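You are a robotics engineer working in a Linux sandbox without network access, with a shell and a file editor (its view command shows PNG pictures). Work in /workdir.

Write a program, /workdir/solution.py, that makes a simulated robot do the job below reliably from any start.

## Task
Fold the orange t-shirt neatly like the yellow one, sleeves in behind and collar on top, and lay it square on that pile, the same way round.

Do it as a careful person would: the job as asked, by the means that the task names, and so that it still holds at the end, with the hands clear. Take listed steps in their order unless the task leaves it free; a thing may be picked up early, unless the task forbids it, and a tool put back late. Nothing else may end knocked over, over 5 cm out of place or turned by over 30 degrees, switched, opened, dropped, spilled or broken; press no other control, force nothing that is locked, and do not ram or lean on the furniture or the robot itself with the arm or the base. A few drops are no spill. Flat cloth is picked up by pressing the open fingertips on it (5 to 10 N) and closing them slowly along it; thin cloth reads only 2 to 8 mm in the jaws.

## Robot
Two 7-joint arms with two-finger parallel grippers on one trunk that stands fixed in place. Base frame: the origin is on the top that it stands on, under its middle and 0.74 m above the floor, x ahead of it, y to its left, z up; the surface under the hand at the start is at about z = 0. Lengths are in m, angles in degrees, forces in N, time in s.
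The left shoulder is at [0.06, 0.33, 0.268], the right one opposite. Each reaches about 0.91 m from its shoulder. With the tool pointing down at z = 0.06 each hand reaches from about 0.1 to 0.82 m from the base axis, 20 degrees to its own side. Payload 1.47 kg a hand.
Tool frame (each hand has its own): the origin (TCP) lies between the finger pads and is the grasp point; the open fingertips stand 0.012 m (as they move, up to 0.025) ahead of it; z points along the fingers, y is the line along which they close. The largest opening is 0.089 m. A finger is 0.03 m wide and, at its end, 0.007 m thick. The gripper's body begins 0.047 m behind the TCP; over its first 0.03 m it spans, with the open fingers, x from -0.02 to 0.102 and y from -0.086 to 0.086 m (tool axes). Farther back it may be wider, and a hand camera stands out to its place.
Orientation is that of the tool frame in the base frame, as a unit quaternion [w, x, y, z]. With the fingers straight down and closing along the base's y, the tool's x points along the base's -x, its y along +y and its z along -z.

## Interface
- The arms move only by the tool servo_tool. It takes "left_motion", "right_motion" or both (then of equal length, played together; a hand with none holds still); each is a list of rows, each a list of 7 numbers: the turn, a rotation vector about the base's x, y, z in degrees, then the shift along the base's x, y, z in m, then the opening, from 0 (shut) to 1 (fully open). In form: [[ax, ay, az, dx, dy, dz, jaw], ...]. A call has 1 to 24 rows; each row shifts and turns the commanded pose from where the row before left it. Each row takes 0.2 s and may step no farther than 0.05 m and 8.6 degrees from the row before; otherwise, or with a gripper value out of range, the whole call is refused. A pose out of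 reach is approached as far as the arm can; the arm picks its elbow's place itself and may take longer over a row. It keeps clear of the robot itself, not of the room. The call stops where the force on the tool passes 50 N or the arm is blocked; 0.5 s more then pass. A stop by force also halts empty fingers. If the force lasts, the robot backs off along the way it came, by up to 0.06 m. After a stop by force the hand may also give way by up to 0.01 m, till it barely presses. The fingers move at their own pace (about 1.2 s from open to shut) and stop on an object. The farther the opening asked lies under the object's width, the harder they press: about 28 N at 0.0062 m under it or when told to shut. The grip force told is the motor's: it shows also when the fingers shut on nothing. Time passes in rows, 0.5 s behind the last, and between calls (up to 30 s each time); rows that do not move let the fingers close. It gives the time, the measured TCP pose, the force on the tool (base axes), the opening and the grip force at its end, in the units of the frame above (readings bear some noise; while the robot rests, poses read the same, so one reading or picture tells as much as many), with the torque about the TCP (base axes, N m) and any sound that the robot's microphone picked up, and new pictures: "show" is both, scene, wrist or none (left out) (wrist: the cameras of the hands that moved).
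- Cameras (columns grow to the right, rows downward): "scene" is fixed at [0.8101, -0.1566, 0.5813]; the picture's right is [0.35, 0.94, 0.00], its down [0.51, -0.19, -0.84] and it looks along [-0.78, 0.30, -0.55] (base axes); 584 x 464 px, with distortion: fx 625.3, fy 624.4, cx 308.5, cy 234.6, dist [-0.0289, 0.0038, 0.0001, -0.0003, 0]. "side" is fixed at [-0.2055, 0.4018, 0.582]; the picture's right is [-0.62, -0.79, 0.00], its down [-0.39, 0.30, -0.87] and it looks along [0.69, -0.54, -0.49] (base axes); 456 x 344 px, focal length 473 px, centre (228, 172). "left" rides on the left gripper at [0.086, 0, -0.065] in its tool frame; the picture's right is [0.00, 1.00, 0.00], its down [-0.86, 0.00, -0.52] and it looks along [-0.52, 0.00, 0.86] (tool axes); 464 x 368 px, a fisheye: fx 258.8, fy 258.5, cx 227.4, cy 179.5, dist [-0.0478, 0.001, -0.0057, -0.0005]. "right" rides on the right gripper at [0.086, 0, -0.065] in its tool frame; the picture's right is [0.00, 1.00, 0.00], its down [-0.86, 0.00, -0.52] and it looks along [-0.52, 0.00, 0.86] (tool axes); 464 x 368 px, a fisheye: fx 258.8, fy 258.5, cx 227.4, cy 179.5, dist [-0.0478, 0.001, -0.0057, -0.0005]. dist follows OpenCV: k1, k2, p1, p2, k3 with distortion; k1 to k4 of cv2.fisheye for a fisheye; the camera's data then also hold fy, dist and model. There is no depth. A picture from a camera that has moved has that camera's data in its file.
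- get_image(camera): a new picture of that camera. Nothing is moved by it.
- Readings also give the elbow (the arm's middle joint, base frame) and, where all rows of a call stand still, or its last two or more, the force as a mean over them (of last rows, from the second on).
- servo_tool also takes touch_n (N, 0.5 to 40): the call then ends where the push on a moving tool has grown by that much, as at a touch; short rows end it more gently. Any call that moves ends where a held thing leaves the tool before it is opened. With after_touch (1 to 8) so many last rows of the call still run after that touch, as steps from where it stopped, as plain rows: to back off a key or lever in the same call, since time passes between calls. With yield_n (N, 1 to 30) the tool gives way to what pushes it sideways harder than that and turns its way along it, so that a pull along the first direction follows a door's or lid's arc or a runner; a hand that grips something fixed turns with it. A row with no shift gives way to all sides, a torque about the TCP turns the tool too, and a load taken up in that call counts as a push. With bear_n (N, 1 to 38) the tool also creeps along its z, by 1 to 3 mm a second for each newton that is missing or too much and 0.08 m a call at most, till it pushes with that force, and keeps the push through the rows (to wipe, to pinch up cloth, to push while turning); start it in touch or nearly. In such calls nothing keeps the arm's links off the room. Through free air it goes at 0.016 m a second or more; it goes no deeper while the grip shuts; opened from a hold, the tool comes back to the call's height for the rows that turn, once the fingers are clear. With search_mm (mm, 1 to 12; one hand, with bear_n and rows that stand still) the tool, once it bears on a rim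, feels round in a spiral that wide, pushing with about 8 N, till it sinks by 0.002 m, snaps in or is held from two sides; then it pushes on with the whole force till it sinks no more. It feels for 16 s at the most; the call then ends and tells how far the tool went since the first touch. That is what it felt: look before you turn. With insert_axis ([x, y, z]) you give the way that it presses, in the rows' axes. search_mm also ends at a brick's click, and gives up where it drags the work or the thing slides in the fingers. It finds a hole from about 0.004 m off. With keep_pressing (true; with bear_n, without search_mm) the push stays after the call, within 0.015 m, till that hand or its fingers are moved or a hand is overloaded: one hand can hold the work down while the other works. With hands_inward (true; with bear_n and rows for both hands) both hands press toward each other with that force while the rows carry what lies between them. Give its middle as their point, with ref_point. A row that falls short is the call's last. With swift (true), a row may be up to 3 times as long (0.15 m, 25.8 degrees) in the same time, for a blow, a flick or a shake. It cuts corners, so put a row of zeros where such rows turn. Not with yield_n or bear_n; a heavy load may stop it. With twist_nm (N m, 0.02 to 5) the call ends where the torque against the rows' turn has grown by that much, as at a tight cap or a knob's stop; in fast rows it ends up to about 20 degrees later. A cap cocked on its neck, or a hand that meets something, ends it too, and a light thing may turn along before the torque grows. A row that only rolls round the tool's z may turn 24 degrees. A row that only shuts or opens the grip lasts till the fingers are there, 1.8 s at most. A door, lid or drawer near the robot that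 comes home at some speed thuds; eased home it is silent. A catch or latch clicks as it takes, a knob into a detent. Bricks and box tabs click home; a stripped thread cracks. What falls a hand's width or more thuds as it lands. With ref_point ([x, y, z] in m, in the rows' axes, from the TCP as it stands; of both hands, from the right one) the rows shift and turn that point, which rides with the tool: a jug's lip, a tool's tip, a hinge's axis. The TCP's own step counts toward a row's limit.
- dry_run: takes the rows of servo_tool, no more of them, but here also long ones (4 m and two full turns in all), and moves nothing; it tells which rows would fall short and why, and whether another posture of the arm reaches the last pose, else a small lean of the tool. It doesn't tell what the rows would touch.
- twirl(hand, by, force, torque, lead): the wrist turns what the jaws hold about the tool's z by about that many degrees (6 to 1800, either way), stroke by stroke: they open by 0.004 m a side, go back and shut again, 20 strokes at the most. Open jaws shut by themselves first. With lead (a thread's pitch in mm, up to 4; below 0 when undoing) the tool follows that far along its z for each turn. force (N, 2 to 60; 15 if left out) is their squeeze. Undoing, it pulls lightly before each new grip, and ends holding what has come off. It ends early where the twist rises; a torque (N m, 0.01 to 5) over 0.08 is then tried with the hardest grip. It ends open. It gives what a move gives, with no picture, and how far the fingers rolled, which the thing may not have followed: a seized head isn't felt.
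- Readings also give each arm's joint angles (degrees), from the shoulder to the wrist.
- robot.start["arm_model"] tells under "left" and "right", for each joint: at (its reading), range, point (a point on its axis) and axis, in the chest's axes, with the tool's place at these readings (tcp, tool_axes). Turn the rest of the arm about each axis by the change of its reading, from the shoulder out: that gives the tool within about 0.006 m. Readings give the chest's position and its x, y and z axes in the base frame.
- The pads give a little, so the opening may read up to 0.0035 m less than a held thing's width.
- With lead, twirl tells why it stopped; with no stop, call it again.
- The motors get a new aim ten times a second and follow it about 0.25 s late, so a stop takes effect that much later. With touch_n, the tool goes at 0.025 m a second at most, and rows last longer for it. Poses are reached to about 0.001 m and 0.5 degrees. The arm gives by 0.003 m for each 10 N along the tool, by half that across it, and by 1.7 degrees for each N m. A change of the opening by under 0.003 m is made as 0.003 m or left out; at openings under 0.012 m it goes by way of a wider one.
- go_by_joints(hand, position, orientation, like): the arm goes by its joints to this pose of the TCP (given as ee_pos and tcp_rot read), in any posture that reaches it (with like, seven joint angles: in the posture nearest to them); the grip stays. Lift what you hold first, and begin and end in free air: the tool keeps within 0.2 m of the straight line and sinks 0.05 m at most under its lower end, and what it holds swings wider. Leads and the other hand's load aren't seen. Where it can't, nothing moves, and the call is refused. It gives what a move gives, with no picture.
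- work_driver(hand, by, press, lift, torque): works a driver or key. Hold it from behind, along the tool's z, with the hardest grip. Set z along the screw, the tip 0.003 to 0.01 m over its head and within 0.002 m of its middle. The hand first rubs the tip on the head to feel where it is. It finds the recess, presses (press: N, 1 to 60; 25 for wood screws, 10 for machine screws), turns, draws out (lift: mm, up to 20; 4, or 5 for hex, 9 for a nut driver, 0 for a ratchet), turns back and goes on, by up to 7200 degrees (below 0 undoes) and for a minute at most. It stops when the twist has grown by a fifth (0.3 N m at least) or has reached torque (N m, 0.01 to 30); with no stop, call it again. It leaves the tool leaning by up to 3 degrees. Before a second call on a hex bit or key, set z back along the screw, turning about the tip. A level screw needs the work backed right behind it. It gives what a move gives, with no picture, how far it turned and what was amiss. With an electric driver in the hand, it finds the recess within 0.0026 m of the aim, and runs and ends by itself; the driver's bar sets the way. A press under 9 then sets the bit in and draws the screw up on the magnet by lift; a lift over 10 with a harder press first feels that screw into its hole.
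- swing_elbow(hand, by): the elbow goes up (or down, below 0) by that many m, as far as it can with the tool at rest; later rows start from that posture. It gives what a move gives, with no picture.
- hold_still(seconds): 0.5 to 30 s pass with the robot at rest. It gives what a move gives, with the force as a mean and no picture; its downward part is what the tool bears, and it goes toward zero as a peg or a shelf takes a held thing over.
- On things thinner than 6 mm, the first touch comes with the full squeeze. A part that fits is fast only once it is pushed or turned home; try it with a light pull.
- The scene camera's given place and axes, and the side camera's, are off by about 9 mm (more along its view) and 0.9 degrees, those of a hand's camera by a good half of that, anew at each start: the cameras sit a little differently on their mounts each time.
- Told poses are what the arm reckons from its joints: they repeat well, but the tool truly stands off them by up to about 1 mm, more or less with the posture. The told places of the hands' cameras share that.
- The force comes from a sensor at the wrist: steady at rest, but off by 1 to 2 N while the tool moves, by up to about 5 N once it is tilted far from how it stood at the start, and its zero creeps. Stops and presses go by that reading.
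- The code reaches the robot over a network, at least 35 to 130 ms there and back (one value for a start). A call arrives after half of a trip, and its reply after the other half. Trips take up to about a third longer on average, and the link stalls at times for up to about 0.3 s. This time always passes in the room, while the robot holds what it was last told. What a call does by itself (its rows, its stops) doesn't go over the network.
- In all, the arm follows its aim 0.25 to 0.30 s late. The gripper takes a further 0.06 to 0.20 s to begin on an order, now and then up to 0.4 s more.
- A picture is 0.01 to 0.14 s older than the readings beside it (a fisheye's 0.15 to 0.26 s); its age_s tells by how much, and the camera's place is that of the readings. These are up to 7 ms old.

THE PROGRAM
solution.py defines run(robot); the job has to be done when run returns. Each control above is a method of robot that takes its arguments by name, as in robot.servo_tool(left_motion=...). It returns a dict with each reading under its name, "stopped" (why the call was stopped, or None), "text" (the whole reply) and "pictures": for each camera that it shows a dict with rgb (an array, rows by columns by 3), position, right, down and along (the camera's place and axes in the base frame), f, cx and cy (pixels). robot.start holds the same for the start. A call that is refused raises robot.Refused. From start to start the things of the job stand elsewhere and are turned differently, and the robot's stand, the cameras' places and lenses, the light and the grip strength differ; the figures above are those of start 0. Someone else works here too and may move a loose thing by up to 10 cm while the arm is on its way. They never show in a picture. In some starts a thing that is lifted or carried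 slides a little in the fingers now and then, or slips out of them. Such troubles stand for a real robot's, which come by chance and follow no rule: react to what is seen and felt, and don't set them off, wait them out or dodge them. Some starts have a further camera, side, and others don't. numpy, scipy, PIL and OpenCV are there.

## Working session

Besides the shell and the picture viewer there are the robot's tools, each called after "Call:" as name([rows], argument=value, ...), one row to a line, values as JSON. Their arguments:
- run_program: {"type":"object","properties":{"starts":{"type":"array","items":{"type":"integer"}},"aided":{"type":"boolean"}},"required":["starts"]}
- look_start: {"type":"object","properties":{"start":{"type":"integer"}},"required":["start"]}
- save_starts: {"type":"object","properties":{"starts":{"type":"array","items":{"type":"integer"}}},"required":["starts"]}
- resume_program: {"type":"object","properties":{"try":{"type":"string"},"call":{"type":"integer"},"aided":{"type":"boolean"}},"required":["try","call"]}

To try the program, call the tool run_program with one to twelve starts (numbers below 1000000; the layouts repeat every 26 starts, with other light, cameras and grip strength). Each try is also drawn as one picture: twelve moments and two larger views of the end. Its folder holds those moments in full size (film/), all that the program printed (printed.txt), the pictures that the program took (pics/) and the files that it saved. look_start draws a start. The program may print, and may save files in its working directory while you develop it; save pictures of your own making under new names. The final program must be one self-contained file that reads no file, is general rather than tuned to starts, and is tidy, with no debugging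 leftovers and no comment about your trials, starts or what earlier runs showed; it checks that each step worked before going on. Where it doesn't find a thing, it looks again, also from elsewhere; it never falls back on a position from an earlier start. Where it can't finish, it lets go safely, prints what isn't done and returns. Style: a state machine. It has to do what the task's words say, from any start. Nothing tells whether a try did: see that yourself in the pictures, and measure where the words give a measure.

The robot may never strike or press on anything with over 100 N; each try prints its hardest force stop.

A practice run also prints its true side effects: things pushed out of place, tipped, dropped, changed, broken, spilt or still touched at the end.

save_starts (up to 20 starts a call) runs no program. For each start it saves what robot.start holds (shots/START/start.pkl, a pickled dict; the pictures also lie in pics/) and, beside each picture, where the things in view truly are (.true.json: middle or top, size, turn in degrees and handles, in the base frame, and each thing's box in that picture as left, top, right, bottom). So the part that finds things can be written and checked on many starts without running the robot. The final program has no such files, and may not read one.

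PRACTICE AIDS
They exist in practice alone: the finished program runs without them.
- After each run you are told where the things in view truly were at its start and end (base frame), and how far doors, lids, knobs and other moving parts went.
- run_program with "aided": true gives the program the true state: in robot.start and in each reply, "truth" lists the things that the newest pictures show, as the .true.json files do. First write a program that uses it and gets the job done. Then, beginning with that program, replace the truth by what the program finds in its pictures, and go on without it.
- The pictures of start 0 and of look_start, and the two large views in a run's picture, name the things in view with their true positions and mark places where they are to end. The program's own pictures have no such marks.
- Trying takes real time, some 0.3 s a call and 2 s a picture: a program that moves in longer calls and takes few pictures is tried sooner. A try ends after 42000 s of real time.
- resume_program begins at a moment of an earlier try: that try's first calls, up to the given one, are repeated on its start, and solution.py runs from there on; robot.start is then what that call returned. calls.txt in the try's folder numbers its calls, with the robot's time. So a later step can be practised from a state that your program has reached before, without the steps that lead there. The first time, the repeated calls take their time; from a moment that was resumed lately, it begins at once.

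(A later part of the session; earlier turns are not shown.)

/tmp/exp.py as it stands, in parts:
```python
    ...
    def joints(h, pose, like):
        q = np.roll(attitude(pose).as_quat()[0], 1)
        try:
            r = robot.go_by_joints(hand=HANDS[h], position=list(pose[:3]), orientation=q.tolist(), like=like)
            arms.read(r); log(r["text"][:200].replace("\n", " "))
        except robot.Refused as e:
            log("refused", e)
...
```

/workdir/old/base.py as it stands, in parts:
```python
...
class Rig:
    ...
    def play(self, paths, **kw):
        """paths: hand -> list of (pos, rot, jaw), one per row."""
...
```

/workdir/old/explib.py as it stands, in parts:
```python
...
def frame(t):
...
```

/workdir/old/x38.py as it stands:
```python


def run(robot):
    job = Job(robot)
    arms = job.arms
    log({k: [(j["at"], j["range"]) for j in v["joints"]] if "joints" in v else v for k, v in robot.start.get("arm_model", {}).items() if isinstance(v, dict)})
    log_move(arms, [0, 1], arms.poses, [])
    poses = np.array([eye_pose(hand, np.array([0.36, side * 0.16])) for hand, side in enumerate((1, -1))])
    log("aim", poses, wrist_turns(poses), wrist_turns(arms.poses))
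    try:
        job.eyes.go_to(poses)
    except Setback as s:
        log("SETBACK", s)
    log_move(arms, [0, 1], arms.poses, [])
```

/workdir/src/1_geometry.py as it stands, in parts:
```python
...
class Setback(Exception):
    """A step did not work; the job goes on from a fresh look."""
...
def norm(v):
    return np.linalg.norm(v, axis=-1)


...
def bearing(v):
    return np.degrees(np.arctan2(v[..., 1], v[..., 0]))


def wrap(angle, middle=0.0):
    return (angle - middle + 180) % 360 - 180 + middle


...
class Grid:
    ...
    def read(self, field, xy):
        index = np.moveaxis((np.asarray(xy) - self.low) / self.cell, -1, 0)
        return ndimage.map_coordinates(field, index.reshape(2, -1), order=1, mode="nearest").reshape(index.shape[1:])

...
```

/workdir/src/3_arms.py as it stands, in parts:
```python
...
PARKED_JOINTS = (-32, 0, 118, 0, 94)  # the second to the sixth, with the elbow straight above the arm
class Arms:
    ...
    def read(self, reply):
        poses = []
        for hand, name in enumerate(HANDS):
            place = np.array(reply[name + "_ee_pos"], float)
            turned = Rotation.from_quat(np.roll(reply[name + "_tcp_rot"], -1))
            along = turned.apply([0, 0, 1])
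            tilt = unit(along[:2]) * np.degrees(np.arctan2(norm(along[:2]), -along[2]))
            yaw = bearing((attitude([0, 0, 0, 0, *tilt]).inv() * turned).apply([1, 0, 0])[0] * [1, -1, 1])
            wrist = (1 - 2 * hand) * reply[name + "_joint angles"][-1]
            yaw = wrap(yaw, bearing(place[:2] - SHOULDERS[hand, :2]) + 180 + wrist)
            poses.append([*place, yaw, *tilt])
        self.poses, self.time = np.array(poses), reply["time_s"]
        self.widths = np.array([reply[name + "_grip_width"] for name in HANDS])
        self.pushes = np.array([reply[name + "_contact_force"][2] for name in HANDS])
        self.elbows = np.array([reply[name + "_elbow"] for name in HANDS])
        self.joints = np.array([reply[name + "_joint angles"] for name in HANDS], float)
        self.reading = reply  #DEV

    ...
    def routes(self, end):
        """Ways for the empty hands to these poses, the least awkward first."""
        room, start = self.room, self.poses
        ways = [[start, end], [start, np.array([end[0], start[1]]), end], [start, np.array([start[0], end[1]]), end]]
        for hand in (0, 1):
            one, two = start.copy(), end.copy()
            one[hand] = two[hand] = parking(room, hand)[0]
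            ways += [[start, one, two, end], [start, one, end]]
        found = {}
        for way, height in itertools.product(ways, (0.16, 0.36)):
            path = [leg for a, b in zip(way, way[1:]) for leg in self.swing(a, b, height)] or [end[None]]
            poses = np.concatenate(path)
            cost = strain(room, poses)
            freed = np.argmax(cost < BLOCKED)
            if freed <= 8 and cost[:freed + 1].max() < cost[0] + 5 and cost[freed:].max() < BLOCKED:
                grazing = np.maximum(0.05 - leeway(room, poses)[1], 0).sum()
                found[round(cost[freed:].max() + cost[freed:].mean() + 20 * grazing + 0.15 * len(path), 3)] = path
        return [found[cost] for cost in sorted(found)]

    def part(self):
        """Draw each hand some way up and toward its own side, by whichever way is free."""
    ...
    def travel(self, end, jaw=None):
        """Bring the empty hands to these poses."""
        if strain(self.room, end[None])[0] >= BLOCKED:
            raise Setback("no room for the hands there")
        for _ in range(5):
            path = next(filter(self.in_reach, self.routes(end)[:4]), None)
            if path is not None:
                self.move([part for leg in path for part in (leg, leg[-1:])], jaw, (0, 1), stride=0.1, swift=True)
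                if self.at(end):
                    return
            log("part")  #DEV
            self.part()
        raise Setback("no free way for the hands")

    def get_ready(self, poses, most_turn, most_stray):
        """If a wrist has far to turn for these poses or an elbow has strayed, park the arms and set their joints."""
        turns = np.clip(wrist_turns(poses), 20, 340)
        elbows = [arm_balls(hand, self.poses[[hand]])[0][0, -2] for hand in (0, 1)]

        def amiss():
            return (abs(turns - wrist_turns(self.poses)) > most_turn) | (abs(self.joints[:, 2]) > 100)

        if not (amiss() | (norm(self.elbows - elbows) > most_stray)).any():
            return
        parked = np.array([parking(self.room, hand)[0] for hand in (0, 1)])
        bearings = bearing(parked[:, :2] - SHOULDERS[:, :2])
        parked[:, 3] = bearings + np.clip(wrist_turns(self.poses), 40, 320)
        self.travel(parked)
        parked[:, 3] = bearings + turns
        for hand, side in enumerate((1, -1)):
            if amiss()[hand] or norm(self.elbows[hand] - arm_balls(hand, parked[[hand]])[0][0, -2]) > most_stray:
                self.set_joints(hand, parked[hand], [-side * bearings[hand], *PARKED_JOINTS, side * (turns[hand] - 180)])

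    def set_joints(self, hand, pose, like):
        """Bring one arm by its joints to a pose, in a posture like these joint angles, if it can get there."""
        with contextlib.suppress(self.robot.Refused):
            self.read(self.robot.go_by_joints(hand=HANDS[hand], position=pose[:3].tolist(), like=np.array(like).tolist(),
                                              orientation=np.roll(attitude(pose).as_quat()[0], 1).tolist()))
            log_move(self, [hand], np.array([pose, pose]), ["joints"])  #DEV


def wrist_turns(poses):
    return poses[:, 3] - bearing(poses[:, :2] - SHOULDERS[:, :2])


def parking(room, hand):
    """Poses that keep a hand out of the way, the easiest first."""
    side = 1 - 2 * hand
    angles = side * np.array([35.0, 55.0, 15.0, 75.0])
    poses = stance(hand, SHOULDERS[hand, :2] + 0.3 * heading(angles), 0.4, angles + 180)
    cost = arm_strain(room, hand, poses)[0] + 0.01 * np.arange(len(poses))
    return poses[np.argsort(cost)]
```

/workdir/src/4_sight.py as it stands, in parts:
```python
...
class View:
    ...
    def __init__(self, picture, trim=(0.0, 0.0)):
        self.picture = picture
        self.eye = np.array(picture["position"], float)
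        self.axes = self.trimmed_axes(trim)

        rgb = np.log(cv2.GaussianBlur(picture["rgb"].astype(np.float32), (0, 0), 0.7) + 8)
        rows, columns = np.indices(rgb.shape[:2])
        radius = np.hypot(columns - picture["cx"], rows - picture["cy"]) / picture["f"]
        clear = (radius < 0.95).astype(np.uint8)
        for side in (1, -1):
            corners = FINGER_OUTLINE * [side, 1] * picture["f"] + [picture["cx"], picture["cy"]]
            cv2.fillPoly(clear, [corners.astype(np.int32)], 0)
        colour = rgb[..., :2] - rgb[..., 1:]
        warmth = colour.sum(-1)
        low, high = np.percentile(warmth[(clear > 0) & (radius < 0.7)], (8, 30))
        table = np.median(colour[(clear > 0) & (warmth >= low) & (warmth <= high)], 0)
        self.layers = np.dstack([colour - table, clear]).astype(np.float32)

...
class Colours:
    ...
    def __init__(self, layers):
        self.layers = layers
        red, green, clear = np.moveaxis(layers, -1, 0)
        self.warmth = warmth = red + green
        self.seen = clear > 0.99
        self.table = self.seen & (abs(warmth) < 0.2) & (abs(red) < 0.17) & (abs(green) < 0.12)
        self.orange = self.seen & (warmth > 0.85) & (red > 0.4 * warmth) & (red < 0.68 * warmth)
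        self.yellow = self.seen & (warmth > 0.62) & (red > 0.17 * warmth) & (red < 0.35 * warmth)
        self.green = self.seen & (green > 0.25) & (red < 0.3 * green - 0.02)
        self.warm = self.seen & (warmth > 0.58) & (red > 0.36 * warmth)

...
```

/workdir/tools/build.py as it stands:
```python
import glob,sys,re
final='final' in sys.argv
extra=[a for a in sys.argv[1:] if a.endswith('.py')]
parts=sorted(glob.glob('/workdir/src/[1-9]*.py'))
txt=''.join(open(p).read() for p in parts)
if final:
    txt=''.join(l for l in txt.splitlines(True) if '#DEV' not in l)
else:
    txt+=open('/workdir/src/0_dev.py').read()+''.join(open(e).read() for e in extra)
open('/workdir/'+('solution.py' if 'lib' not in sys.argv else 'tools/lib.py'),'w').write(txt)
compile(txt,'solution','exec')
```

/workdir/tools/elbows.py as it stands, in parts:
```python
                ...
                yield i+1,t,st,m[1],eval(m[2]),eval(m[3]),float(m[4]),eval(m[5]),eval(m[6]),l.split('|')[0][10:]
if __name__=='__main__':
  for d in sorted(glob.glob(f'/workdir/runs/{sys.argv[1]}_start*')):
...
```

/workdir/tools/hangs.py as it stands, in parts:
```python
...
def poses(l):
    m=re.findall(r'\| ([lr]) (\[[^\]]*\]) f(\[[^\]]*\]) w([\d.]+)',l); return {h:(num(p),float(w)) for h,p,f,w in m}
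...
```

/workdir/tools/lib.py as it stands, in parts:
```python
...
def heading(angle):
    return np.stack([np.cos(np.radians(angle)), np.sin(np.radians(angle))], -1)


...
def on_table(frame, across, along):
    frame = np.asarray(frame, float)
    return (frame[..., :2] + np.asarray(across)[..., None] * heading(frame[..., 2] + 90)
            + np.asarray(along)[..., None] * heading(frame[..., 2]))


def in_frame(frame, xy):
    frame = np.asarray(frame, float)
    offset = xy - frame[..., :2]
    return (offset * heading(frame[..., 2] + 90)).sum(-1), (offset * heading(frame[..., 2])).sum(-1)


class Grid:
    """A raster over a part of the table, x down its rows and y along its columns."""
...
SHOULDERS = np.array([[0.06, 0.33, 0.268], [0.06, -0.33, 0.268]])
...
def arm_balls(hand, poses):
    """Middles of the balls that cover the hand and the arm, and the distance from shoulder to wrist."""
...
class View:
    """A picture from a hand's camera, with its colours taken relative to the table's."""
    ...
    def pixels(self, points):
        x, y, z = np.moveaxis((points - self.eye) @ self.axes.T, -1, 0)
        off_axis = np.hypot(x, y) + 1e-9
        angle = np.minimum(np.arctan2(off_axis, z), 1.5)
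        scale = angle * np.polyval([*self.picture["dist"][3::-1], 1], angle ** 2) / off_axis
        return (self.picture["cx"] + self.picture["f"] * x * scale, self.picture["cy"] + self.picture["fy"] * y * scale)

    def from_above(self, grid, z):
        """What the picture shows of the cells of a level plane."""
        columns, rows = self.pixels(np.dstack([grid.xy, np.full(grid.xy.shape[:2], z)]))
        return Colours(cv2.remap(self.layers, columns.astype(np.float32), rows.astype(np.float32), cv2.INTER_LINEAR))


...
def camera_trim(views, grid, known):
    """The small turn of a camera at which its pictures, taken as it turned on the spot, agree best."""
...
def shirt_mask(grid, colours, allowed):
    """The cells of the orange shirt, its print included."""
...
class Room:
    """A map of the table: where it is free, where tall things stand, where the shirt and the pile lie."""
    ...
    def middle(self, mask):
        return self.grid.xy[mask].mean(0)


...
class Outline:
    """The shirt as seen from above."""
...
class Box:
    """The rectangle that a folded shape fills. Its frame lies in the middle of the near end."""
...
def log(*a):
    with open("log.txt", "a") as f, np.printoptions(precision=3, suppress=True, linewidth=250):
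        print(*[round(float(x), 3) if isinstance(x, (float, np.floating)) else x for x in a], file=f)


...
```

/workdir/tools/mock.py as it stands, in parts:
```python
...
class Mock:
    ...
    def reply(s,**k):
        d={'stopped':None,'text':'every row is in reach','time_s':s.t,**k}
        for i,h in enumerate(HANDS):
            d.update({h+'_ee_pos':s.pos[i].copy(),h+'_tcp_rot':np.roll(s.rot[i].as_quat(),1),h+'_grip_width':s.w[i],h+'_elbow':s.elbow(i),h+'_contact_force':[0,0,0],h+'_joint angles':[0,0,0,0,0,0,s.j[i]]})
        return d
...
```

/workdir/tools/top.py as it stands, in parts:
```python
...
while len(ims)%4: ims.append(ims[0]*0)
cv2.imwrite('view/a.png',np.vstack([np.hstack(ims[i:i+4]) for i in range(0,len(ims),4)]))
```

```bash
cd /workdir && python - <<'EOF'
p='src/3_arms.py'
s=open(p).read()
def sub(a,b):
    global s
    assert s.count(a)==1,a
    s=s.replace(a,b)
sub('''            wrist = (1 - 2 * hand) * reply[name + "_joint angles"][-1]
''','''            joints = np.array(reply[name + "_joint angles"], float)
            wrist = (1 - 2 * hand) * wrap(joints[6] + 180 * wrist_flipped(joints))
''')
sub('''            log("part")  #DEV
            self.part()
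        raise Setback("no free way for the hands")
''','''            log("part")  #DEV
            self.part()
        for hand in (0, 1):
            self.unwind(hand, 180.0)
        raise Setback("no free way for the hands")
''')
sub('''        """If a wrist has far to turn for these poses or an elbow has strayed, park the arms and set their joints."""''',
'''        """If a wrist has far to turn for these poses or an arm is contorted, park the arms and set their joints."""''')
sub('''            return (abs(turns - wrist_turns(self.poses)) > most_turn) | (abs(self.joints[:, 2]) > 100)
''','''            contorted = (abs(self.joints[:, 2]) > 100) | wrist_flipped(self.joints)
            return (abs(turns - wrist_turns(self.poses)) > most_turn) | contorted
''')
sub('''        for hand, side in enumerate((1, -1)):
            if amiss()[hand] or norm(self.elbows[hand] - arm_balls(hand, parked[[hand]])[0][0, -2]) > most_stray:
                self.set_joints(hand, parked[hand], [-side * bearings[hand], *PARKED_JOINTS, side * (turns[hand] - 180)])
''','''        for hand in (0, 1):
            if amiss()[hand] or norm(self.elbows[hand] - arm_balls(hand, parked[[hand]])[0][0, -2]) > most_stray:
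                self.unwind(hand, turns[hand])

    def unwind(self, hand, turn):
        """If a hand is at or near its parking place, give its arm the plain posture there, with this turn of the wrist."""
        side, pose = 1 - 2 * hand, parking(self.room, hand)[0]
        out = bearing(pose[:2] - SHOULDERS[hand, :2])
        pose[3] = out + turn
        if norm(self.poses[hand, :3] - pose[:3]) < 0.12:
            self.set_joints(hand, pose, [-side * out, *PARKED_JOINTS, side * (turn - 180)])
''')
sub('''def wrist_turns(poses):''','''def wrist_flipped(joints):
    """Whether the forearm is rolled over and the wrist bent backward, which leaves it little play."""
    return (abs(joints[..., 4]) > 90) & (joints[..., 5] < 0)


def wrist_turns(poses):''')
open(p,'w').write(s)
EOF
grep -n "def wrap" -A4 src/1_geometry.py
# how often did this posture occur in earlier logs?
python - <<'EOF'
import glob,re,collections
for f in sorted(glob.glob('/workdir/runs/03*/log.txt')):
    n=collections.Counter()
    ex=[]
    for l in open(f):
        for m in re.finditer(r'j\[([-\d, ]+)\]',l):
            j=list(map(int,m.group(1).split(',')))
            k=(abs(j[4])>90,j[5]<0)
            n[k]+=1
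            if k[1] and len(ex)<3: ex.append(j)
    if len(n)>1: print(f.split('/')[-2],dict(n),ex)
EOF
python tools/build.py old/x38.py
```

```text
42:def wrap(angle, middle=0.0):
43-    return (angle - middle + 180) % 360 - 180 + middle
44-
45-
46-def between(a, b, count):
031_start234 {(False, False): 189, (False, True): 4} [[59, 35, 12, 121, -4, -8, 86], [59, 35, 12, 121, -4, -8, 86], [3, 2, 13, 164, 11, -6, 78]]
031_start235 {(False, False): 897, (False, True): 2} [[-94, -34, 134, 137, -5, -6, 51], [-95, -35, 135, 136, -5, -7, 51]]
031_start236 {(False, False): 393, (False, True): 4} [[55, 35, 17, 120, -1, -4, 83], [55, 35, 17, 120, -1, -4, 83], [-18, -1, 40, 169, 15, -8, 78]]
031_start237 {(False, False): 325, (False, True): 7, (True, False): 4} [[-5, -17, 58, 170, 2, -7, 28], [-5, -16, 61, 170, 15, -7, 18], [-5, -16, 61, 170, 15, -7, 19]]
031_start238 {(False, False): 1110, (False, True): 8, (True, False): 2} [[-20, 11, 34, 154, 3, -2, 65], [-20, 11, 34, 154, 3, -2, 65], [78, 80, -42, 67, 10, -12, 59]]
031_start239 {(False, False): 269, (False, True): 4, (True, False): 6} [[62, 31, -2, 144, 23, -39, 66], [62, 31, -2, 144, 23, -39, 66], [70, 20, -8, 140, 34, -25, 55]]
031_start240 {(False, False): 671, (False, True): 10, (True, True): 3} [[55, 53, 29, 102, 35, -23, 55], [55, 53, 29, 101, 35, -23, 55], [67, 44, 13, 96, 44, -9, 57]]
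031_start241 {(False, False): 261, (False, True): 4} [[84, 31, -6, 142, 37, -35, 86], [84, 31, -6, 142, 37, -35, 86], [95, 22, -18, 136, 53, -22, 69]]
031_start242 {(False, False): 194, (False, True): 4} [[58, 35, 10, 120, -17, -7, 96], [58, 35, 10, 120, -17, -7, 96], [11, 5, -5, 158, -48, -4, 128]]
031_start243 {(False, False): 195, (False, True): 3} [[58, 44, 22, 113, 30, -23, 66], [58, 44, 22, 113, 30, -23, 66], [68, 36, 10, 108, 37, -10, 65]]
031_start244 {(False, False): 480, (False, True): 6} [[55, 50, 20, 101, -5, -9, 82], [55, 50, 20, 101, -5, -9, 81], [15, 55, 58, 136, -6, -19, -14]]
031_start245 {(False, False): 1325, (False, True): 12, (True, False): 14} [[96, 26, -33, 136, -39, -9, 124], [95, 26, -32, 136, -39, -10, 124], [176, -43, -103, 128, -4, -6, -136]]
032_start246 {(False, False): 711, (True, False): 8, (True, True): 2} [[14, -10, 23, 153, -110, -8, -12], [-94, -6, 54, 92, -175, -92, 62]]
032_start248 {(False, False): 775, (True, False): 4, (False, True): 2} [[70, 18, 15, 145, 44, -14, 68], [70, 18, 15, 145, 44, -14, 68]]
032_start250 {(False, False): 861, (True, False): 2, (True, True): 3, (False, True): 2} [[120, 32, -49, 118, 150, -4, -21], [97, 10, -24, 102, 151, -33, -39], [-121, 23, 112, 94, 159, -95, -45]]
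032_start252 {(False, False): 1209, (False, True): 10} [[48, 42, 9, 63, -21, -6, -78], [46, 42, 12, 63, -22, -5, -80], [46, 42, 12, 63, -22, -5, -79]]
032_start255 {(False, False): 1372, (False, True): 6, (True, False): 2} [[-49, -17, 107, 164, 4, -6, -139], [-53, -17, 110, 163, 2, -7, -139], [-62, -38, 126, 141, 20, -1, 46]]
032_start256 {(False, False): 1204, (False, True): 10, (True, False): 5} [[52, 43, 22, 64, -15, -5, 89], [54, 38, 19, 70, -14, -8, 91], [53, 39, 19, 70, -14, -8, 91]]
032_start257 {(False, False): 191, (False, True): 4} [[-80, -40, 141, 137, -4, -28, 128], [-79, -40, 141, 137, -4, -29, 128], [-79, -29, 138, 133, -8, -17, 124]]
032_start258 {(False, False): 221, (False, True): 4} [[57, 50, 27, 107, 34, -26, 58], [57, 50, 27, 107, 34, -26, 58], [68, 41, 13, 102, 44, -12, 57]]
032_start259 {(False, False): 222, (False, True): 4} [[52, 52, 34, 106, 40, -27, 47], [52, 52, 34, 106, 40, -27, 47], [67, 41, 16, 100, 54, -12, 46]]
032_start264 {(False, False): 1240, (False, True): 4} [[-19, 10, 31, 154, -4, -2, 67], [-21, 11, 32, 154, -4, -3, 66], [-10, 7, 27, 158, -7, -4, 78]]
032_start270 {(False, False): 1291, (False, True): 11} [[44, 27, 28, 132, -27, -2, 12], [43, 27, 28, 132, -27, -2, 12], [57, 51, 12, 98, -43, -13, 120]]
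036_start271 {(False, False): 588, (False, True): 5} [[51, 59, 30, 88, 6, -3, 52], [51, 59, 30, 88, 6, -3, 52], [-71, -17, 119, 147, -8, -1, 39]]
036_start274 {(False, False): 1904, (True, False): 2, (False, True): 9} [[152, -8, -54, 163, 55, -48, -143], [79, 35, -8, 118, -16, -6, 79], [79, 35, -8, 118, -16, -6, 79]]
036_start275 {(False, False): 341, (False, True): 1} [[59, 79, 3, 42, -37, -3, -88]]
036_start276 {(False, False): 506, (False, True): 4} [[112, 38, -43, 146, 2, -32, 127], [113, 38, -43, 146, 3, -31, 126], [117, 27, -51, 143, 3, -19, 118]]
036_start278 {(False, False): 1253, (False, True): 5, (True, False): 4} [[58, 71, -6, 59, -14, -13, -90], [44, 22, 33, 134, 4, -2, -28], [44, 22, 33, 134, 4, -2, -28]]
036_start279 {(False, False): 1185, (False, True): 7} [[77, 17, 7, 141, 56, -4, -122], [78, 17, 6, 141, 56, -4, -122], [14, 13, 50, 144, 44, -1, -62]]
036_start280 {(False, False): 252, (True, False): 1} []
036_start281 {(False, False): 1288, (True, False): 16, (False, True): 2} [[57, 0, 30, 161, 61, -2, 92], [57, 0, 30, 161, 61, -1, 92]]
036_start282 {(False, False): 736, (False, True): 16, (True, False): 10} [[54, 67, 18, 75, 26, -17, -137], [54, 67, 18, 75, 26, -17, -137], [64, 62, 4, 68, 38, -5, -137]]
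038_start292 {(True, True): 8, (False, False): 9} [[47, -13, -67, 93, 168, -92, -124], [47, -13, -67, 93, 168, -92, -124], [43, -25, -45, 102, 153, -89, -127]]
```

Call:
resume_program(try="037_start292", call=426)

```text
start 292: the program ran to its end; ended at 552 s after 6 calls; force stops 0; side effects: none; picture: runs/039_start292/film.png
truly, at the start (base frame, m): orange t-shirt middle [0.37, 0.028, 0.026], its own corners (two of the hem, then the upper outer ends) [[0.387, 0.02, 0.001], [0.358, 0.08, 0.001], [0.34, 0.118, 0.005], [0.429, -0.051, 0.001]], the middle of its top edge [0.38, 0.143, 0.001], 24% lying open; folded yellow t-shirt middle [0.257, -0.198, 0.031], turned -93.0 degrees; folded white t-shirt middle [0.267, -0.197, 0.01], turned -95.0 degrees; wringer leaflet middle [0.751, 0.06, 0.133], turned 90.0 degrees
truly, at the end (base frame, m): orange t-shirt middle [0.264, 0.058, 0.015], its own corners (two of the hem, then the upper outer ends) [[0.201, -0.025, 0.004], [0.182, -0.044, 0.005], [0.225, 0.087, 0.014], [0.277, 0.063, 0.04]], the middle of its top edge [0.201, -0.015, 0.001], 25% lying open
```

```bash
cd /workdir; tail -n +2 runs/039_start292/log.txt | cut -c1-300
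```

```text
  mv t=538  | l [306, 502, 400, 256, 0, 0] f[0, 0, 0] w31.2 e[6, 40, 56] j[47, -13, -67, 93, 168, -92, -124] | r [305, -502, 399, 239, 0, 0] f[0, 0, 0] w31.2 e[-2, -58, 41] j[-114, 70, 142, 112, -44, 124, -36]
aim [[  0.318   0.184   0.493 150.461  10.676  -6.05 ]
 [  0.318  -0.184   0.493 209.539  10.676   6.05 ]] [180. 180.] [221.102 274.297]
  mv t=539  swift | l [306, 502, 401, 256, 0, 0] f[-1, 0, 0] w31.2 e[6, 40, 56] j[47, -13, -67, 93, 168, -92, -124] | r [307, -502, 400, 239, 0, 0] f[0, 0, 0] w31.2 e[-2, -58, 41] j[-114, 70, 142, 112, -44, 124, -36]
  mv t=545  joints | l [306, 502, 400, 215, 0, 0] f[-1, 0, 0] w31.2 e[-3, 27, 54] j[-35, -32, 0, 118, 0, 94, 0]
  mv t=548  joints | r [305, -502, 401, 145, 0, 0] f[0, 0, 0] w31.2 e[-3, -26, 54] j[-35, -32, 0, 118, 0, 94, 0]
  mv t=552  swift | l [318, 184, 493, 151, 11, -6] f[-1, 0, 0] w88.7 e[-8, 29, 53] j[-8, -40, 18, 107, 16, 100, -18] | r [319, -184, 492, 209, 10, 6] f[0, 0, 0] w88.7 e[-8, -29, 53] j[-9, -40, 18, 106, 16, 100, -18]
  mv t=552  | l [318, 184, 493, 151, 11, -6] f[-1, 0, 0] w88.7 e[-8, 29, 53] j[-8, -40, 18, 107, 16, 100, -18] | r [319, -184, 492, 209, 10, 6] f[0, 0, 0] w88.7 e[-8, -29, 53] j[-9, -40, 18, 106, 16, 100, -18]
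```

```bash
cd /workdir && python - <<'EOF'
import numpy as np
D={283:((.377,-.409),(.293,-.345),-120),284:((.467,-.219),(.376,-.259),-76),285:((.373,-.213),(.279,-.258),-71),286:((.495,-.322),(.396,-.349),-71),287:((.31,.087),(.289,.188),171),288:((.37,-.394),(.285,-.428),-85),289:((.369,-.269),(.29,-.279),-80),290:((.261,-.599),(.183,-.533),-120),291:((.297,-.003),(.203,.021),-101),293:((.322,.252),(.384,.343),123),294:((.449,-.447),(.354,-.469),-77)}
for n,(k,c,y) in D.items():
    a=np.radians(y); d=np.subtract(k,c); print(n,'across %.1f cm, along %.1f cm'%(100*d@[np.cos(a),np.sin(a)],100*d@[-np.sin(a),np.cos(a)]))
EOF
cat src/5_shirt.py; sed -n 46,91p src/1_geometry.py; ls runs/03[1-6]*/s*_result.pkl | wc -l
```

```text
283 across 1.3 cm, along 10.5 cm
284 across -1.7 cm, along 9.8 cm
285 across -1.2 cm, along 10.4 cm
286 across 0.7 cm, along 10.2 cm
287 across -3.7 cm, along 9.6 cm
288 across -2.6 cm, along 8.8 cm
289 across 0.4 cm, along 8.0 cm
290 across 1.8 cm, along 10.1 cm
291 across 0.6 cm, along 9.7 cm
293 across -4.3 cm, along 10.2 cm
294 across -0.0 cm, along 9.8 cm


# ------------------------------------------------------------------------ the shape of the shirt

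# The flat shirt, across and along from the middle of its hem. Only the half to the left is listed.
BODY_HALF, BODY_LENGTH = 0.156, 0.42
EDGES = {"hem": [(0, 0), (BODY_HALF, 0)],
         "side": [(BODY_HALF, 0), (BODY_HALF, 0.22)],
         "shoulder": [(0.143, 0.372), (0.062, 0.403)],
         "neck": [(0.062, 0.403), (0.05, BODY_LENGTH), (0.03, 0.409), (0, 0.405)]}
BODY = [(BODY_HALF, 0), (BODY_HALF, 0.366), (0.062, 0.403), (0.05, BODY_LENGTH), (0.03, 0.409)]
SLEEVE = [(BODY_HALF, 0.2), (0.255, 0.2), (0.255, 0.33), (BODY_HALF, 0.38)]  # wherever it may droop to


def outline():
    """Points along the edges that a flat shirt shows, with their outward normals and names."""
    points, normals, names = [], [], []
    for (name, corners), side in itertools.product(EDGES.items(), (1, -1)):
        for a, b in zip(np.array(corners), np.array(corners[1:])):
            count = int(round(norm(b - a) / 0.011))
            points += [(a + (b - a) * (k + 0.5) / count) * [side, 1] for k in range(count)]
            normals += [unit(b - a)[::-1] * [side, -1]] * count
            names += [name + "+-"[side < 0]] * count
    return np.array(points), np.array(normals), np.array(names)


class Pattern:
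    grid = Grid((-0.4, -0.2), (0.4, 0.6), 0.004)
    points, normals, names = outline()

    def __init__(self):
        self.body = self.grid.distance(self.filled([BODY + [(-a, b) for a, b in BODY[::-1]]]))
        self.sleeves = self.grid.distance(self.filled([SLEEVE, [(-a, b) for a, b in SLEEVE]]))
        self.whole = np.minimum(self.body, self.sleeves)
        self.area = (self.body < 0).sum() * self.grid.cell ** 2

    def filled(self, polygons):
        image = np.zeros(self.grid.xy.shape[:2], np.uint8)
        for corners in polygons:
            cells = np.round((np.array(corners) - self.grid.low) / self.grid.cell)
            cv2.fillPoly(image, [cells[:, ::-1].astype(np.int32)], 1)
        return image > 0


PATTERN = Pattern()


class Outline:
    """The shirt as seen from above."""

    def __init__(self, grid, mask, colours):
        self.grid, self.mask = grid, mask
        self.cells = grid.xy[mask]
        self.middle = self.cells.mean(0)
        self.area = len(self.cells) * grid.cell ** 2
        self.print_cells = grid.xy[mask & grid.opened(colours.green, 0.003)]
        self.yellow_cells = grid.xy[~mask & grid.opened(colours.yellow, 0.005)]
        self.shows_print = len(self.print_cells) * grid.cell ** 2 > 4e-4
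        self.face = -1 if self.shows_print else 1
        self.depth = grid.distance(mask)
        self.slope = unit(np.stack(np.gradient(cv2.GaussianBlur(self.depth, (0, 0), 0.004 / grid.cell)), -1))
        self.rim = self.cells[self.depth[mask] > -grid.cell]

    def matches(self, frames, slack, scale=(1, 1)):
        """For each frame and each point of the pattern's edges, how well the outline follows it."""
        frames = np.atleast_2d(frames)[:, None]
        xy = on_table(frames, *(PATTERN.points * scale).T)
        normals = on_table(frames * [0, 0, 1], *PATTERN.normals.T)
        facing = sum(self.grid.read(self.slope[..., k], xy) * normals[..., k] for k in (0, 1))
        return np.exp(-(self.grid.read(self.depth, xy) / slack) ** 2) * np.clip(facing, 0, 1) ** 4

    def score(self, frames, slack, scale=(1, 1), folded=()):
        """How well the pattern's edges show, but for its folded sides, less the share of cloth that lies off it."""
        cells = self.cells[::len(self.cells) // 211 + 1]
        places = np.stack(in_frame(np.atleast_2d(frames)[:, None], cells), -1) / scale
        outside = np.clip(PATTERN.grid.read(PATTERN.whole, places) / 0.015, 0, 1).mean(-1)
        showing = (np.outer(folded, PATTERN.points[:, 0]) < 0.07).all(0)
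        return self.matches(frames, slack, scale)[:, showing].mean(-1) - 1.5 * outside

    def refined(self, frame, scale=(1, 1), folded=()):
        """The best fit near a frame; as the cloth may be a little stretched or gathered, its scale may vary."""
        def varied(step):
            return frame + step[:3] * (0.01, 0.01, 3.0), np.clip(scale + 0.02 * step[3:], (0.94, 0.92), (1.04, 1.06))

        def misfit(step):
            moved, scaled = varied(step)
            return (0.05 if folded else 0.002) * (step[3:] ** 2).sum() - self.score(moved, 0.012, scaled, folded)[0]

        found = optimize.minimize(misfit, np.zeros(5), method="Nelder-Mead",
                                  options={"initial_simplex": np.r_[np.zeros((1, 5)), np.eye(5)], "xatol": 0.05})
        return Fit(self, *varied(found.x), -found.fun)

    def fit(self, expected=None):
        """The pattern as it best covers the outline; a fit in about the expected direction is favoured."""
        def favour(direction):
            return 0.2 * (expected is not None and abs(wrap(direction - expected)) < 45)

        shifts = np.mgrid[-0.06:0.061:0.015, -0.06:0.061:0.015].reshape(2, -1).T
        rough = []
        for direction in range(0, 360, 6):
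            frames = np.c_[self.middle + shifts - 0.215 * heading(direction), np.full(len(shifts), direction)]
            scores = self.score(frames, 0.018) + favour(direction)
            rough.append((scores.max(), *frames[np.argmax(scores)]))
        rough = np.array(rough)
        peaks = rough[(rough[:, 0] >= np.roll(rough[:, 0], 1)) & (rough[:, 0] >= np.roll(rough[:, 0], -1))]
        fits = [self.refined(peak[1:]) for peak in peaks[np.argsort(-peaks[:, 0])[:3]]]
        return max(fits, key=lambda fit: fit.score + favour(fit.frame[2]))

    def tip(self, direction, cells=None):
        """The farthest point of the outline in a direction."""
        cells = self.rim if cells is None else cells
        far = cells @ unit(np.asarray(direction))
        return cells[far > far.max() - 0.003].mean(0)

    def inside(self, xy, depth, within=0.03):
        """The nearest place to xy that lies so deep in the cloth."""
        for wanted in (depth, 0.6 * depth, 0):
            cells = self.cells[self.depth[self.mask] <= -wanted]
            if len(cells) and (norm(cells - xy).min() < within + wanted or not wanted):
                return cells[np.argmin(norm(cells - xy))]

    def reach(self, frame, side, low, high):
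        """How far the cloth reaches out to this side of the frame, between two places along it."""
        across, along = in_frame(frame, self.rim)
        return (side * across)[(along > low) & (along < high)].max(initial=0) + self.grid.cell / 2

    def begins(self, frame, place):
        """How far along the frame the cloth begins, at this place across it."""
        across, along = in_frame(frame, self.rim)
        near = (abs(across - place) < 0.006) & (along < 0.03)
        return np.median(along[near]) - self.grid.cell / 2 if near.any() else 0.0

    def notches(self):
        """The cells that lie in the hollows of the outline."""
        hull = np.zeros(self.mask.shape, np.uint8)
        cv2.fillConvexPoly(hull, cv2.convexHull(np.argwhere(self.mask)[:, ::-1].astype(np.int32)), 1)
        return self.grid.xy[(hull > 0) & (self.depth > 0.002)]

    def edges(self):
        """Straight stretches of the outline that begin at a corner: their two ends, and how unlike the hem each is."""
        contour = max(cv2.findContours(self.mask.astype(np.uint8), cv2.RETR_EXTERNAL, cv2.CHAIN_APPROX_NONE)[0], key=len)
        ring = ndimage.gaussian_filter1d(self.grid.xy[contour[:, 0, 1], contour[:, 0, 0]], 1.5, axis=0, mode="wrap")
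        run = np.r_[0, np.cumsum(norm(np.diff(ring, axis=0)))]
        ring = np.stack([np.interp(np.arange(0, run[-1], 0.004), run, part) for part in ring.T], -1)
        bend = wrap(bearing(np.roll(ring, -10, 0) - ring) - bearing(ring - np.roll(ring, 10, 0)))
        bend *= np.sign(bend.sum())
        is_corner = (bend > 35) & (bend == ndimage.maximum_filter1d(bend, 15, mode="wrap"))
        for first, way in itertools.product(np.flatnonzero(is_corner), (1, -1)):
            onward = (first + way * np.arange(90)) % len(ring)
            stretch, found = ring[onward] - ring[first], []
            for last in np.flatnonzero(norm(stretch) > 0.17):
                crooked = abs(in_frame([0, 0, bearing(stretch[last])], stretch[:last])[0]).max()
                askew = abs(bend[first] - 90) + (abs(bend[onward[last]] - 90) if is_corner[onward[last]] else 90)
                found.append((220 * crooked + 0.06 * askew + 70 * abs(norm(stretch[last]) - 2 * BODY_HALF), onward[last]))
            if found:
                yield ring[first], ring[min(found)[1]], min(found)[0]

    def corners(self):
        """The tips that stand out from the outline."""
        hull = cv2.approxPolyDP(cv2.convexHull(self.rim.astype(np.float32)), 0.012, True)
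        return hull[:, 0].astype(float)


class Fit:
    """The pattern laid over an outline, and how well its parts agree."""

    def __init__(self, shape, frame, scale, score):
        self.frame, self.scale, self.score = frame, scale, score
        matches = shape.matches(frame, 0.012, scale)[0]
        self.parts = {name: matches[PATTERN.names == name].mean() for name in set(PATTERN.names)}
        places = np.stack(in_frame(frame, shape.cells), -1) / scale
        body = PATTERN.grid.read(PATTERN.body, places)
        self.cover = (body < 0).sum() * shape.grid.cell ** 2 / (PATTERN.area * np.prod(scale))
        sleeve = (body > 0.006) & (PATTERN.grid.read(PATTERN.sleeves, places) < 0)
        self.sleeves = [(sleeve & (side * places[:, 0] > 0)).sum() * shape.grid.cell ** 2 for side in (1, -1)]

    def is_flat(self, tries):
        """Whether the shirt is spread well enough; the more tries it has taken, the less is asked."""
        return (self.score > max(0.83 - 0.02 * tries, 0.74) and self.cover > 0.95
                and self.scale[1] > max(0.99 - 0.012 * tries, 0.96) and (tries > 1 or min(self.sleeves) > 4e-4))

    def shows_hem(self):
        least = np.interp(self.score, (0.5, 0.75), (0.65, 0.35))
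        return self.score > 0.45 and all(self.parts["hem" + side] > least and self.parts["side" + side] > 0.3 for side in "+-")

    def suggests_hem(self):
        return self.shows_hem() or self.score > 0.53 and self.parts["hem+"] + self.parts["hem-"] > 0.85

    def shows_shoulders(self):
        return self.score > 0.6 and self.cover > 0.85 and min(self.parts["shoulder" + side] for side in "+-") > 0.4


class Box:
    """The rectangle that a folded shape fills. Its frame lies in the middle of the near end."""

    def __init__(self, shape, direction, spread=15):
        rim = shape.rim - shape.middle
        normals = np.stack([shape.grid.read(shape.slope[..., k], shape.rim) for k in (0, 1)], -1)

        def sides(angle):
            ways = heading(angle + np.array([0, 90, 180, 270]))
            reach, facing = rim @ ways.T, normals @ ways.T > 0.8
            edges = np.array([np.median(r[f]) if f.any() else r.max() for r, f in zip(reach.T, facing.T)])
            return edges + shape.grid.cell / 2, reach - edges

        angle = min(direction + np.arange(-spread, spread + 0.1, 0.5), key=lambda a: abs(sides(a)[1].max(1)).mean())
        (far, left, near, right), beyond = sides(angle)
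        self.frame = np.r_[on_table([*shape.middle, angle], (left - right) / 2, -near), angle]
        self.width, self.length = left + right, far + near
        self.middle = on_table(self.frame, 0, self.length / 2)
        self.proud = beyond.max(0)  # how far anything stands out at the far end, left, near end and right
        self.fill = shape.area / (self.width * self.length)

    def bounds(self):
        """Frame, width and length of the rectangle that takes in all that stands out."""
        far, left, near, right = self.proud
        return (np.r_[on_table(self.frame, (left - right) / 2, -near), self.frame[2]],
                self.width + left + right, self.length + far + near)
def between(a, b, count):
    return np.linspace(np.asarray(a, float), np.asarray(b, float), count)


def portions(rows, most):
    return np.array_split(rows, len(rows) // most + 1)


def raised(pose, by):
    return pose + np.eye(pose.shape[-1])[2] * by


def on_table(frame, across, along):
    frame = np.asarray(frame, float)
    return (frame[..., :2] + np.asarray(across)[..., None] * heading(frame[..., 2] + 90)
            + np.asarray(along)[..., None] * heading(frame[..., 2]))


def in_frame(frame, xy):
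    frame = np.asarray(frame, float)
    offset = xy - frame[..., :2]
    return (offset * heading(frame[..., 2] + 90)).sum(-1), (offset * heading(frame[..., 2])).sum(-1)


class Grid:
    """A raster over a part of the table, x down its rows and y along its columns."""

    def __init__(self, low, high, cell):
        self.low, self.cell = np.asarray(low, float), cell
        self.xy = np.stack(np.meshgrid(*(np.arange(a, b, cell) for a, b in zip(low, high)), indexing="ij"), -1)

    def read(self, field, xy):
        index = np.moveaxis((np.asarray(xy) - self.low) / self.cell, -1, 0)
        return ndimage.map_coordinates(field, index.reshape(2, -1), order=1, mode="nearest").reshape(index.shape[1:])

    def distance(self, mask):
        """Distance to the mask, below zero inside it."""
        outside, inside = (cv2.distanceTransform(m.astype(np.uint8), cv2.DIST_L2, cv2.DIST_MASK_PRECISE)
                           for m in (~mask, mask))
        return np.clip(np.where(mask, 0.5 - inside, outside - 0.5) * self.cell, -1, 1)

    def grown(self, mask, by):
        return self.distance(mask) < by

    def opened(self, mask, by):
        return self.grown(self.grown(mask, -by), by) & mask
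57
```

```bash
cd /workdir && python tools/build.py lib && cat > tools/coll.py <<'EOF'
import sys,glob,json,cv2,pickle,numpy as np
sys.path.insert(0,'tools')
import lib,pics
from lib import *
D={283:((.377,-.409),(.293,-.345),-120),284:((.467,-.219),(.376,-.259),-76),285:((.373,-.213),(.279,-.258),-71),286:((.495,-.322),(.396,-.349),-71),287:((.31,.087),(.289,.188),171),288:((.37,-.394),(.285,-.428),-85),289:((.369,-.269),(.29,-.279),-80),290:((.261,-.599),(.183,-.533),-120),291:((.297,-.003),(.203,.021),-101),293:((.322,.252),(.384,.343),123),294:((.449,-.447),(.354,-.469),-77)}
def cases():
    for n,(k,c,y) in D.items():
        fs=sorted(glob.glob(f'runs/037_start{n}/pics/*.json'),key=lambda f:int(f.split('/')[-1].split('_')[0]))
        f=fs[-1]; cam=f.split('_')[-1]
        mine=[g for g in fs if g.endswith(cam) and '/000_' not in g]
        c=np.array(c)
        vs=[View(pics.load(g)) for g in mine[2:5]]
        mid=vs[1].eye[:2]
        g=Grid(mid-0.3,mid+0.3,0.004)
        first=[View(pics.load(h)) for h in [h for h in fs if '/000_' not in h][:4]]
        room=Room(first,None,Room())
        xy=(room.middle(room.shirt)+room.middle(room.pile))/2
        g=Grid(xy-0.45,xy+0.45,0.004)
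        trim=camera_trim(vs,g,room.grid.read(room.allowed.astype(float),g.xy)>0.99)
        v=View(pics.load(f),trim)
        grid=Grid(c-0.42,c+0.42,0.002)
        col=v.from_above(grid,0.05)
        mask=shirt_mask(grid,col,norm(grid.xy-c)<0.25)
        yield str(n),dict(picture=v.picture,axes=v.axes,z=0.05,low=grid.low,mask=np.packbits(mask),size=mask.shape,pile=dict(frame=np.r_[c-0.105*heading(y+90),y+90]),neck=np.array(k))
    for f in sorted(glob.glob('runs/03[1-6]*/s*_result.pkl')):
        yield f.split('start')[1][:7],pickle.load(open(f,'rb'))
pickle.dump(list(cases()),open('old/collar_cases.pkl','wb'))
EOF
time python tools/coll.py; cat > tools/coll2.py <<'EOF'
import sys,cv2,pickle,numpy as np
sys.path.insert(0,'tools')
from lib import *
def load():
    for name,d in pickle.load(open('old/collar_cases.pkl','rb')):
        v=View(d['picture']); v.axes=d['axes']
        g=Grid(d['low'],d['low']+0.002*(np.array(d['size'])-0.5),0.002)
        mask=np.unpackbits(d['mask'])[:np.prod(d['size'])].reshape(d['size'])>0
        shape=Outline(g,mask,v.from_above(g,d['z']))
        yield name,d,v,shape,Box(shape,d['pile']['frame'][2])
def crop(v,z,box,k,up=0.04,down=0.1,half=0.12):
    u,w=np.meshgrid(np.arange(half,-half,-k),np.arange(box.length+up,box.length-down+1e-6,-k)[:int((up+down)/k)-1])
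    cc,rr=v.pixels(np.dstack([on_table(box.frame,u,w),np.full(u.shape,z)]))
    im=cv2.remap(np.ascontiguousarray(v.picture['rgb'][...,::-1]),cc.astype(np.float32),rr.astype(np.float32),cv2.INTER_CUBIC)
    return im,lambda a,l:(int((half-a)/k),int((box.length+up-l)/k))
def sheet(ims,n):
    while len(ims)%n: ims.append(ims[0]*0)
    cv2.imwrite('view/a.png',np.vstack([np.hstack(ims[i:i+n]) for i in range(0,len(ims),n)]))
if __name__=='__main__':
    ims=[]
    for name,d,v,shape,box in load():
        if 'neck' not in d: break
        im,P=crop(v,d['z'],box,0.0006)
        a,l=in_frame(box.frame,d['neck'])
        cv2.circle(im,P(a,l),3,(255,0,0),-1)
        cv2.line(im,P(0,0),P(0,1),(255,255,255),1)
        m=np.array(in_frame(box.frame,shape.print_cells))
        cv2.putText(im,'%s neck %.1f motif %.1f'%(name,100*a,50*(m[0].min()+m[0].max())),(4,14),0,0.5,(255,255,255),1)
        ims.append(im)
    sheet(ims,4)
EOF
python tools/coll2.py
```

```text
real	0m10.015s
user	0m9.878s
sys	0m0.480s
```

View /workdir/view/a.png

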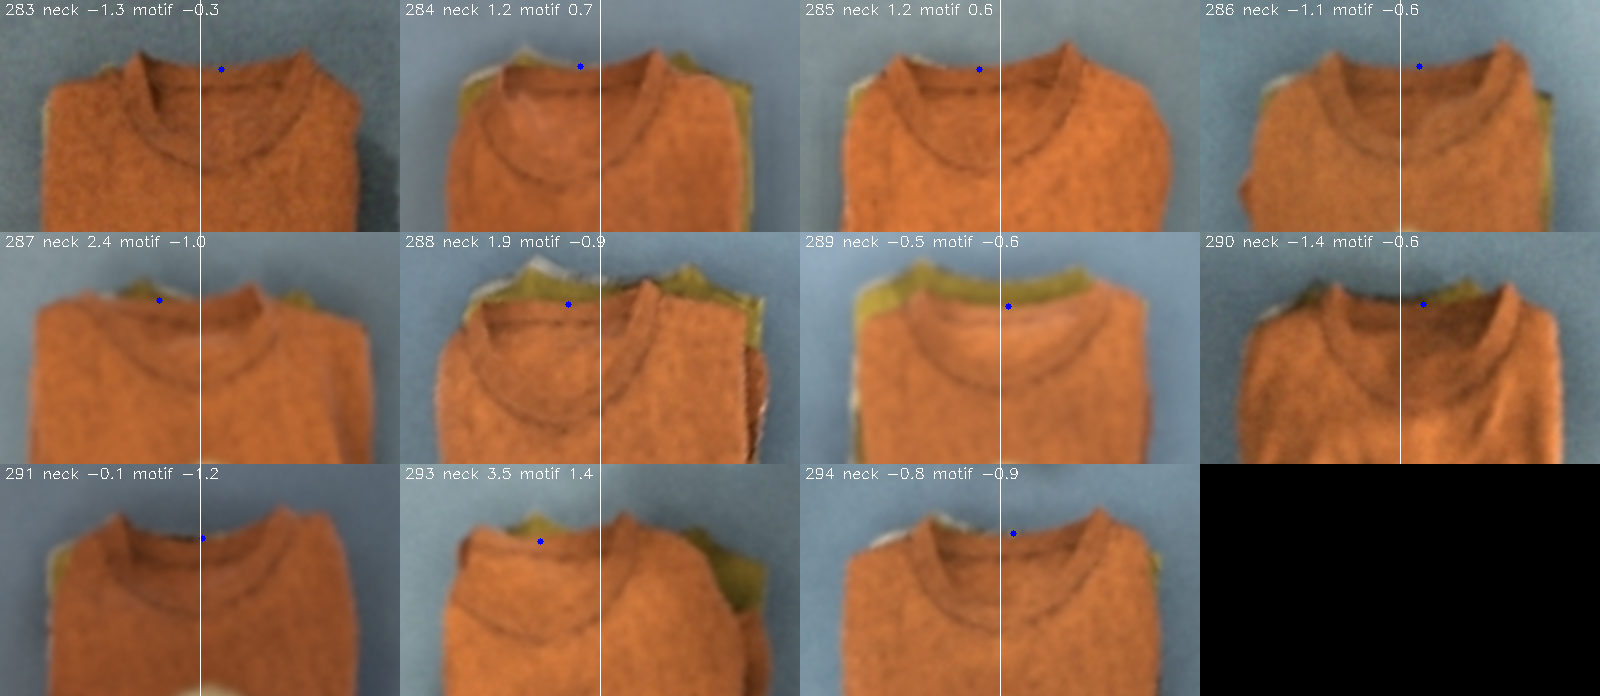

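```bash
cd /workdir && grep -n "layers" src/*.py && python - <<'EOF'
def edit(p,pairs):
    s=open(p).read()
    for a,b in pairs:
        assert s.count(a)==1,a
        s=s.replace(a,b)
    open(p,'w').write(s)
edit('src/4_sight.py',[
('np.dstack([colour - table, clear])','np.dstack([colour - table, clear, rgb[..., 0]])'),
('red, green, clear = np.moveaxis(layers, -1, 0)','red, green, clear, self.brightness = np.moveaxis(layers, -1, 0)')])
edit('src/5_shirt.py',[
('        self.grid, self.mask = grid, mask\n','        self.grid, self.mask, self.brightness = grid, mask, colours.brightness\n'),
('''    def edges(self):
''','''    def collar(self, box):
        """How far to the left of the box's middle the collar lies, going by the dark arc of its seam."""
        across, along, radius = np.mgrid[-0.06:0.061:0.002, -0.03:0.031:0.002, 0.048:0.067:0.003].reshape(3, -1, 1)
        middles, arc = on_table(box.frame, across, box.length + along), heading(box.frame[2] + np.linspace(110, 250, 45))
        inner, seam, outer = (middles + (radius[..., None] + aside) * arc for aside in (-0.005, 0, 0.005))
        beside = np.minimum(self.grid.read(self.brightness, inner), self.grid.read(self.brightness, outer))
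        darkness = np.clip(beside - self.grid.read(self.brightness, seam), 0, 0.06)
        return across[np.argmax((darkness * (self.grid.read(self.depth, seam) < -0.006)).sum(1)), 0]

    def edges(self):
''')])
EOF
python tools/build.py lib; cat > tools/coll3.py <<'EOF'
import sys,time
sys.path.insert(0,'tools')
from coll2 import *
ims=[];A=[]
for name,d,v,shape,box in load():
    im,P=crop(v,d['z'],box,0.0011,0.03,0.09)
    t=time.time(); a=shape.collar(box); t=time.time()-t
    if 'neck' in d: print(name,'true %.1f found %.1f'%(100*in_frame(box.frame,d['neck'])[0],100*a),round(t,2))
    cv2.line(im,P(a,box.length-0.03),P(a,box.length),(255,0,0),1)
    cv2.putText(im,'%s %.1f'%(name,100*a),(4,12),0,0.45,(255,255,255),1)
    ims.append(im);A.append(a)
print(np.sort(np.round(np.array(A)*100,1)),np.mean(A),np.median(A))
sheet(ims,8)
EOF
python tools/coll3.py
```

```text
src/4_sight.py:40:        self.layers = np.dstack([colour - table, clear]).astype(np.float32)
src/4_sight.py:56:        return Colours(cv2.remap(self.layers, columns.astype(np.float32), rows.astype(np.float32), cv2.INTER_LINEAR))
src/4_sight.py:62:    def __init__(self, layers):
src/4_sight.py:63:        self.layers = layers
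src/4_sight.py:64:        red, green, clear = np.moveaxis(layers, -1, 0)
src/4_sight.py:74:        return Colours(np.where(self.seen[..., None], self.layers, other.layers))
src/6_plan.py:8:PACKET_INSET = 0.016  # of a grip that is to catch all layers of a folded piece
283 true -1.3 found -0.6 0.1
284 true 1.2 found 2.4 0.08
285 true 1.2 found 1.0 0.08
286 true -1.1 found -0.2 0.08
287 true 2.4 found 0.2 0.08
288 true 1.9 found 2.8 0.08
289 true -0.5 found 0.0 0.08
290 true -1.4 found -1.2 0.08
291 true -0.1 found 0.4 0.08
293 true 3.5 found 3.8 0.08
294 true -0.8 found 0.0 0.08
[-3.2 -2.6 -2.  -1.8 -1.6 -1.4 -1.4 -1.2 -1.2 -1.2 -1.2 -1.  -1.  -0.8
 -0.8 -0.6 -0.6 -0.6 -0.6 -0.4 -0.4 -0.4 -0.2 -0.2 -0.2 -0.2 -0.2  0.
  0.   0.   0.2  0.2  0.2  0.2  0.2  0.4  0.4  0.4  0.6  0.6  0.6  0.8
  1.   1.   1.   1.   1.   1.2  1.2  1.2  1.2  1.6  1.6  1.8  1.8  1.8
  1.8  2.   2.2  2.4  2.4  2.8  3.   3.2  3.2  3.2  3.4  3.8] 0.004352941176470591 0.0020000000000000018
```

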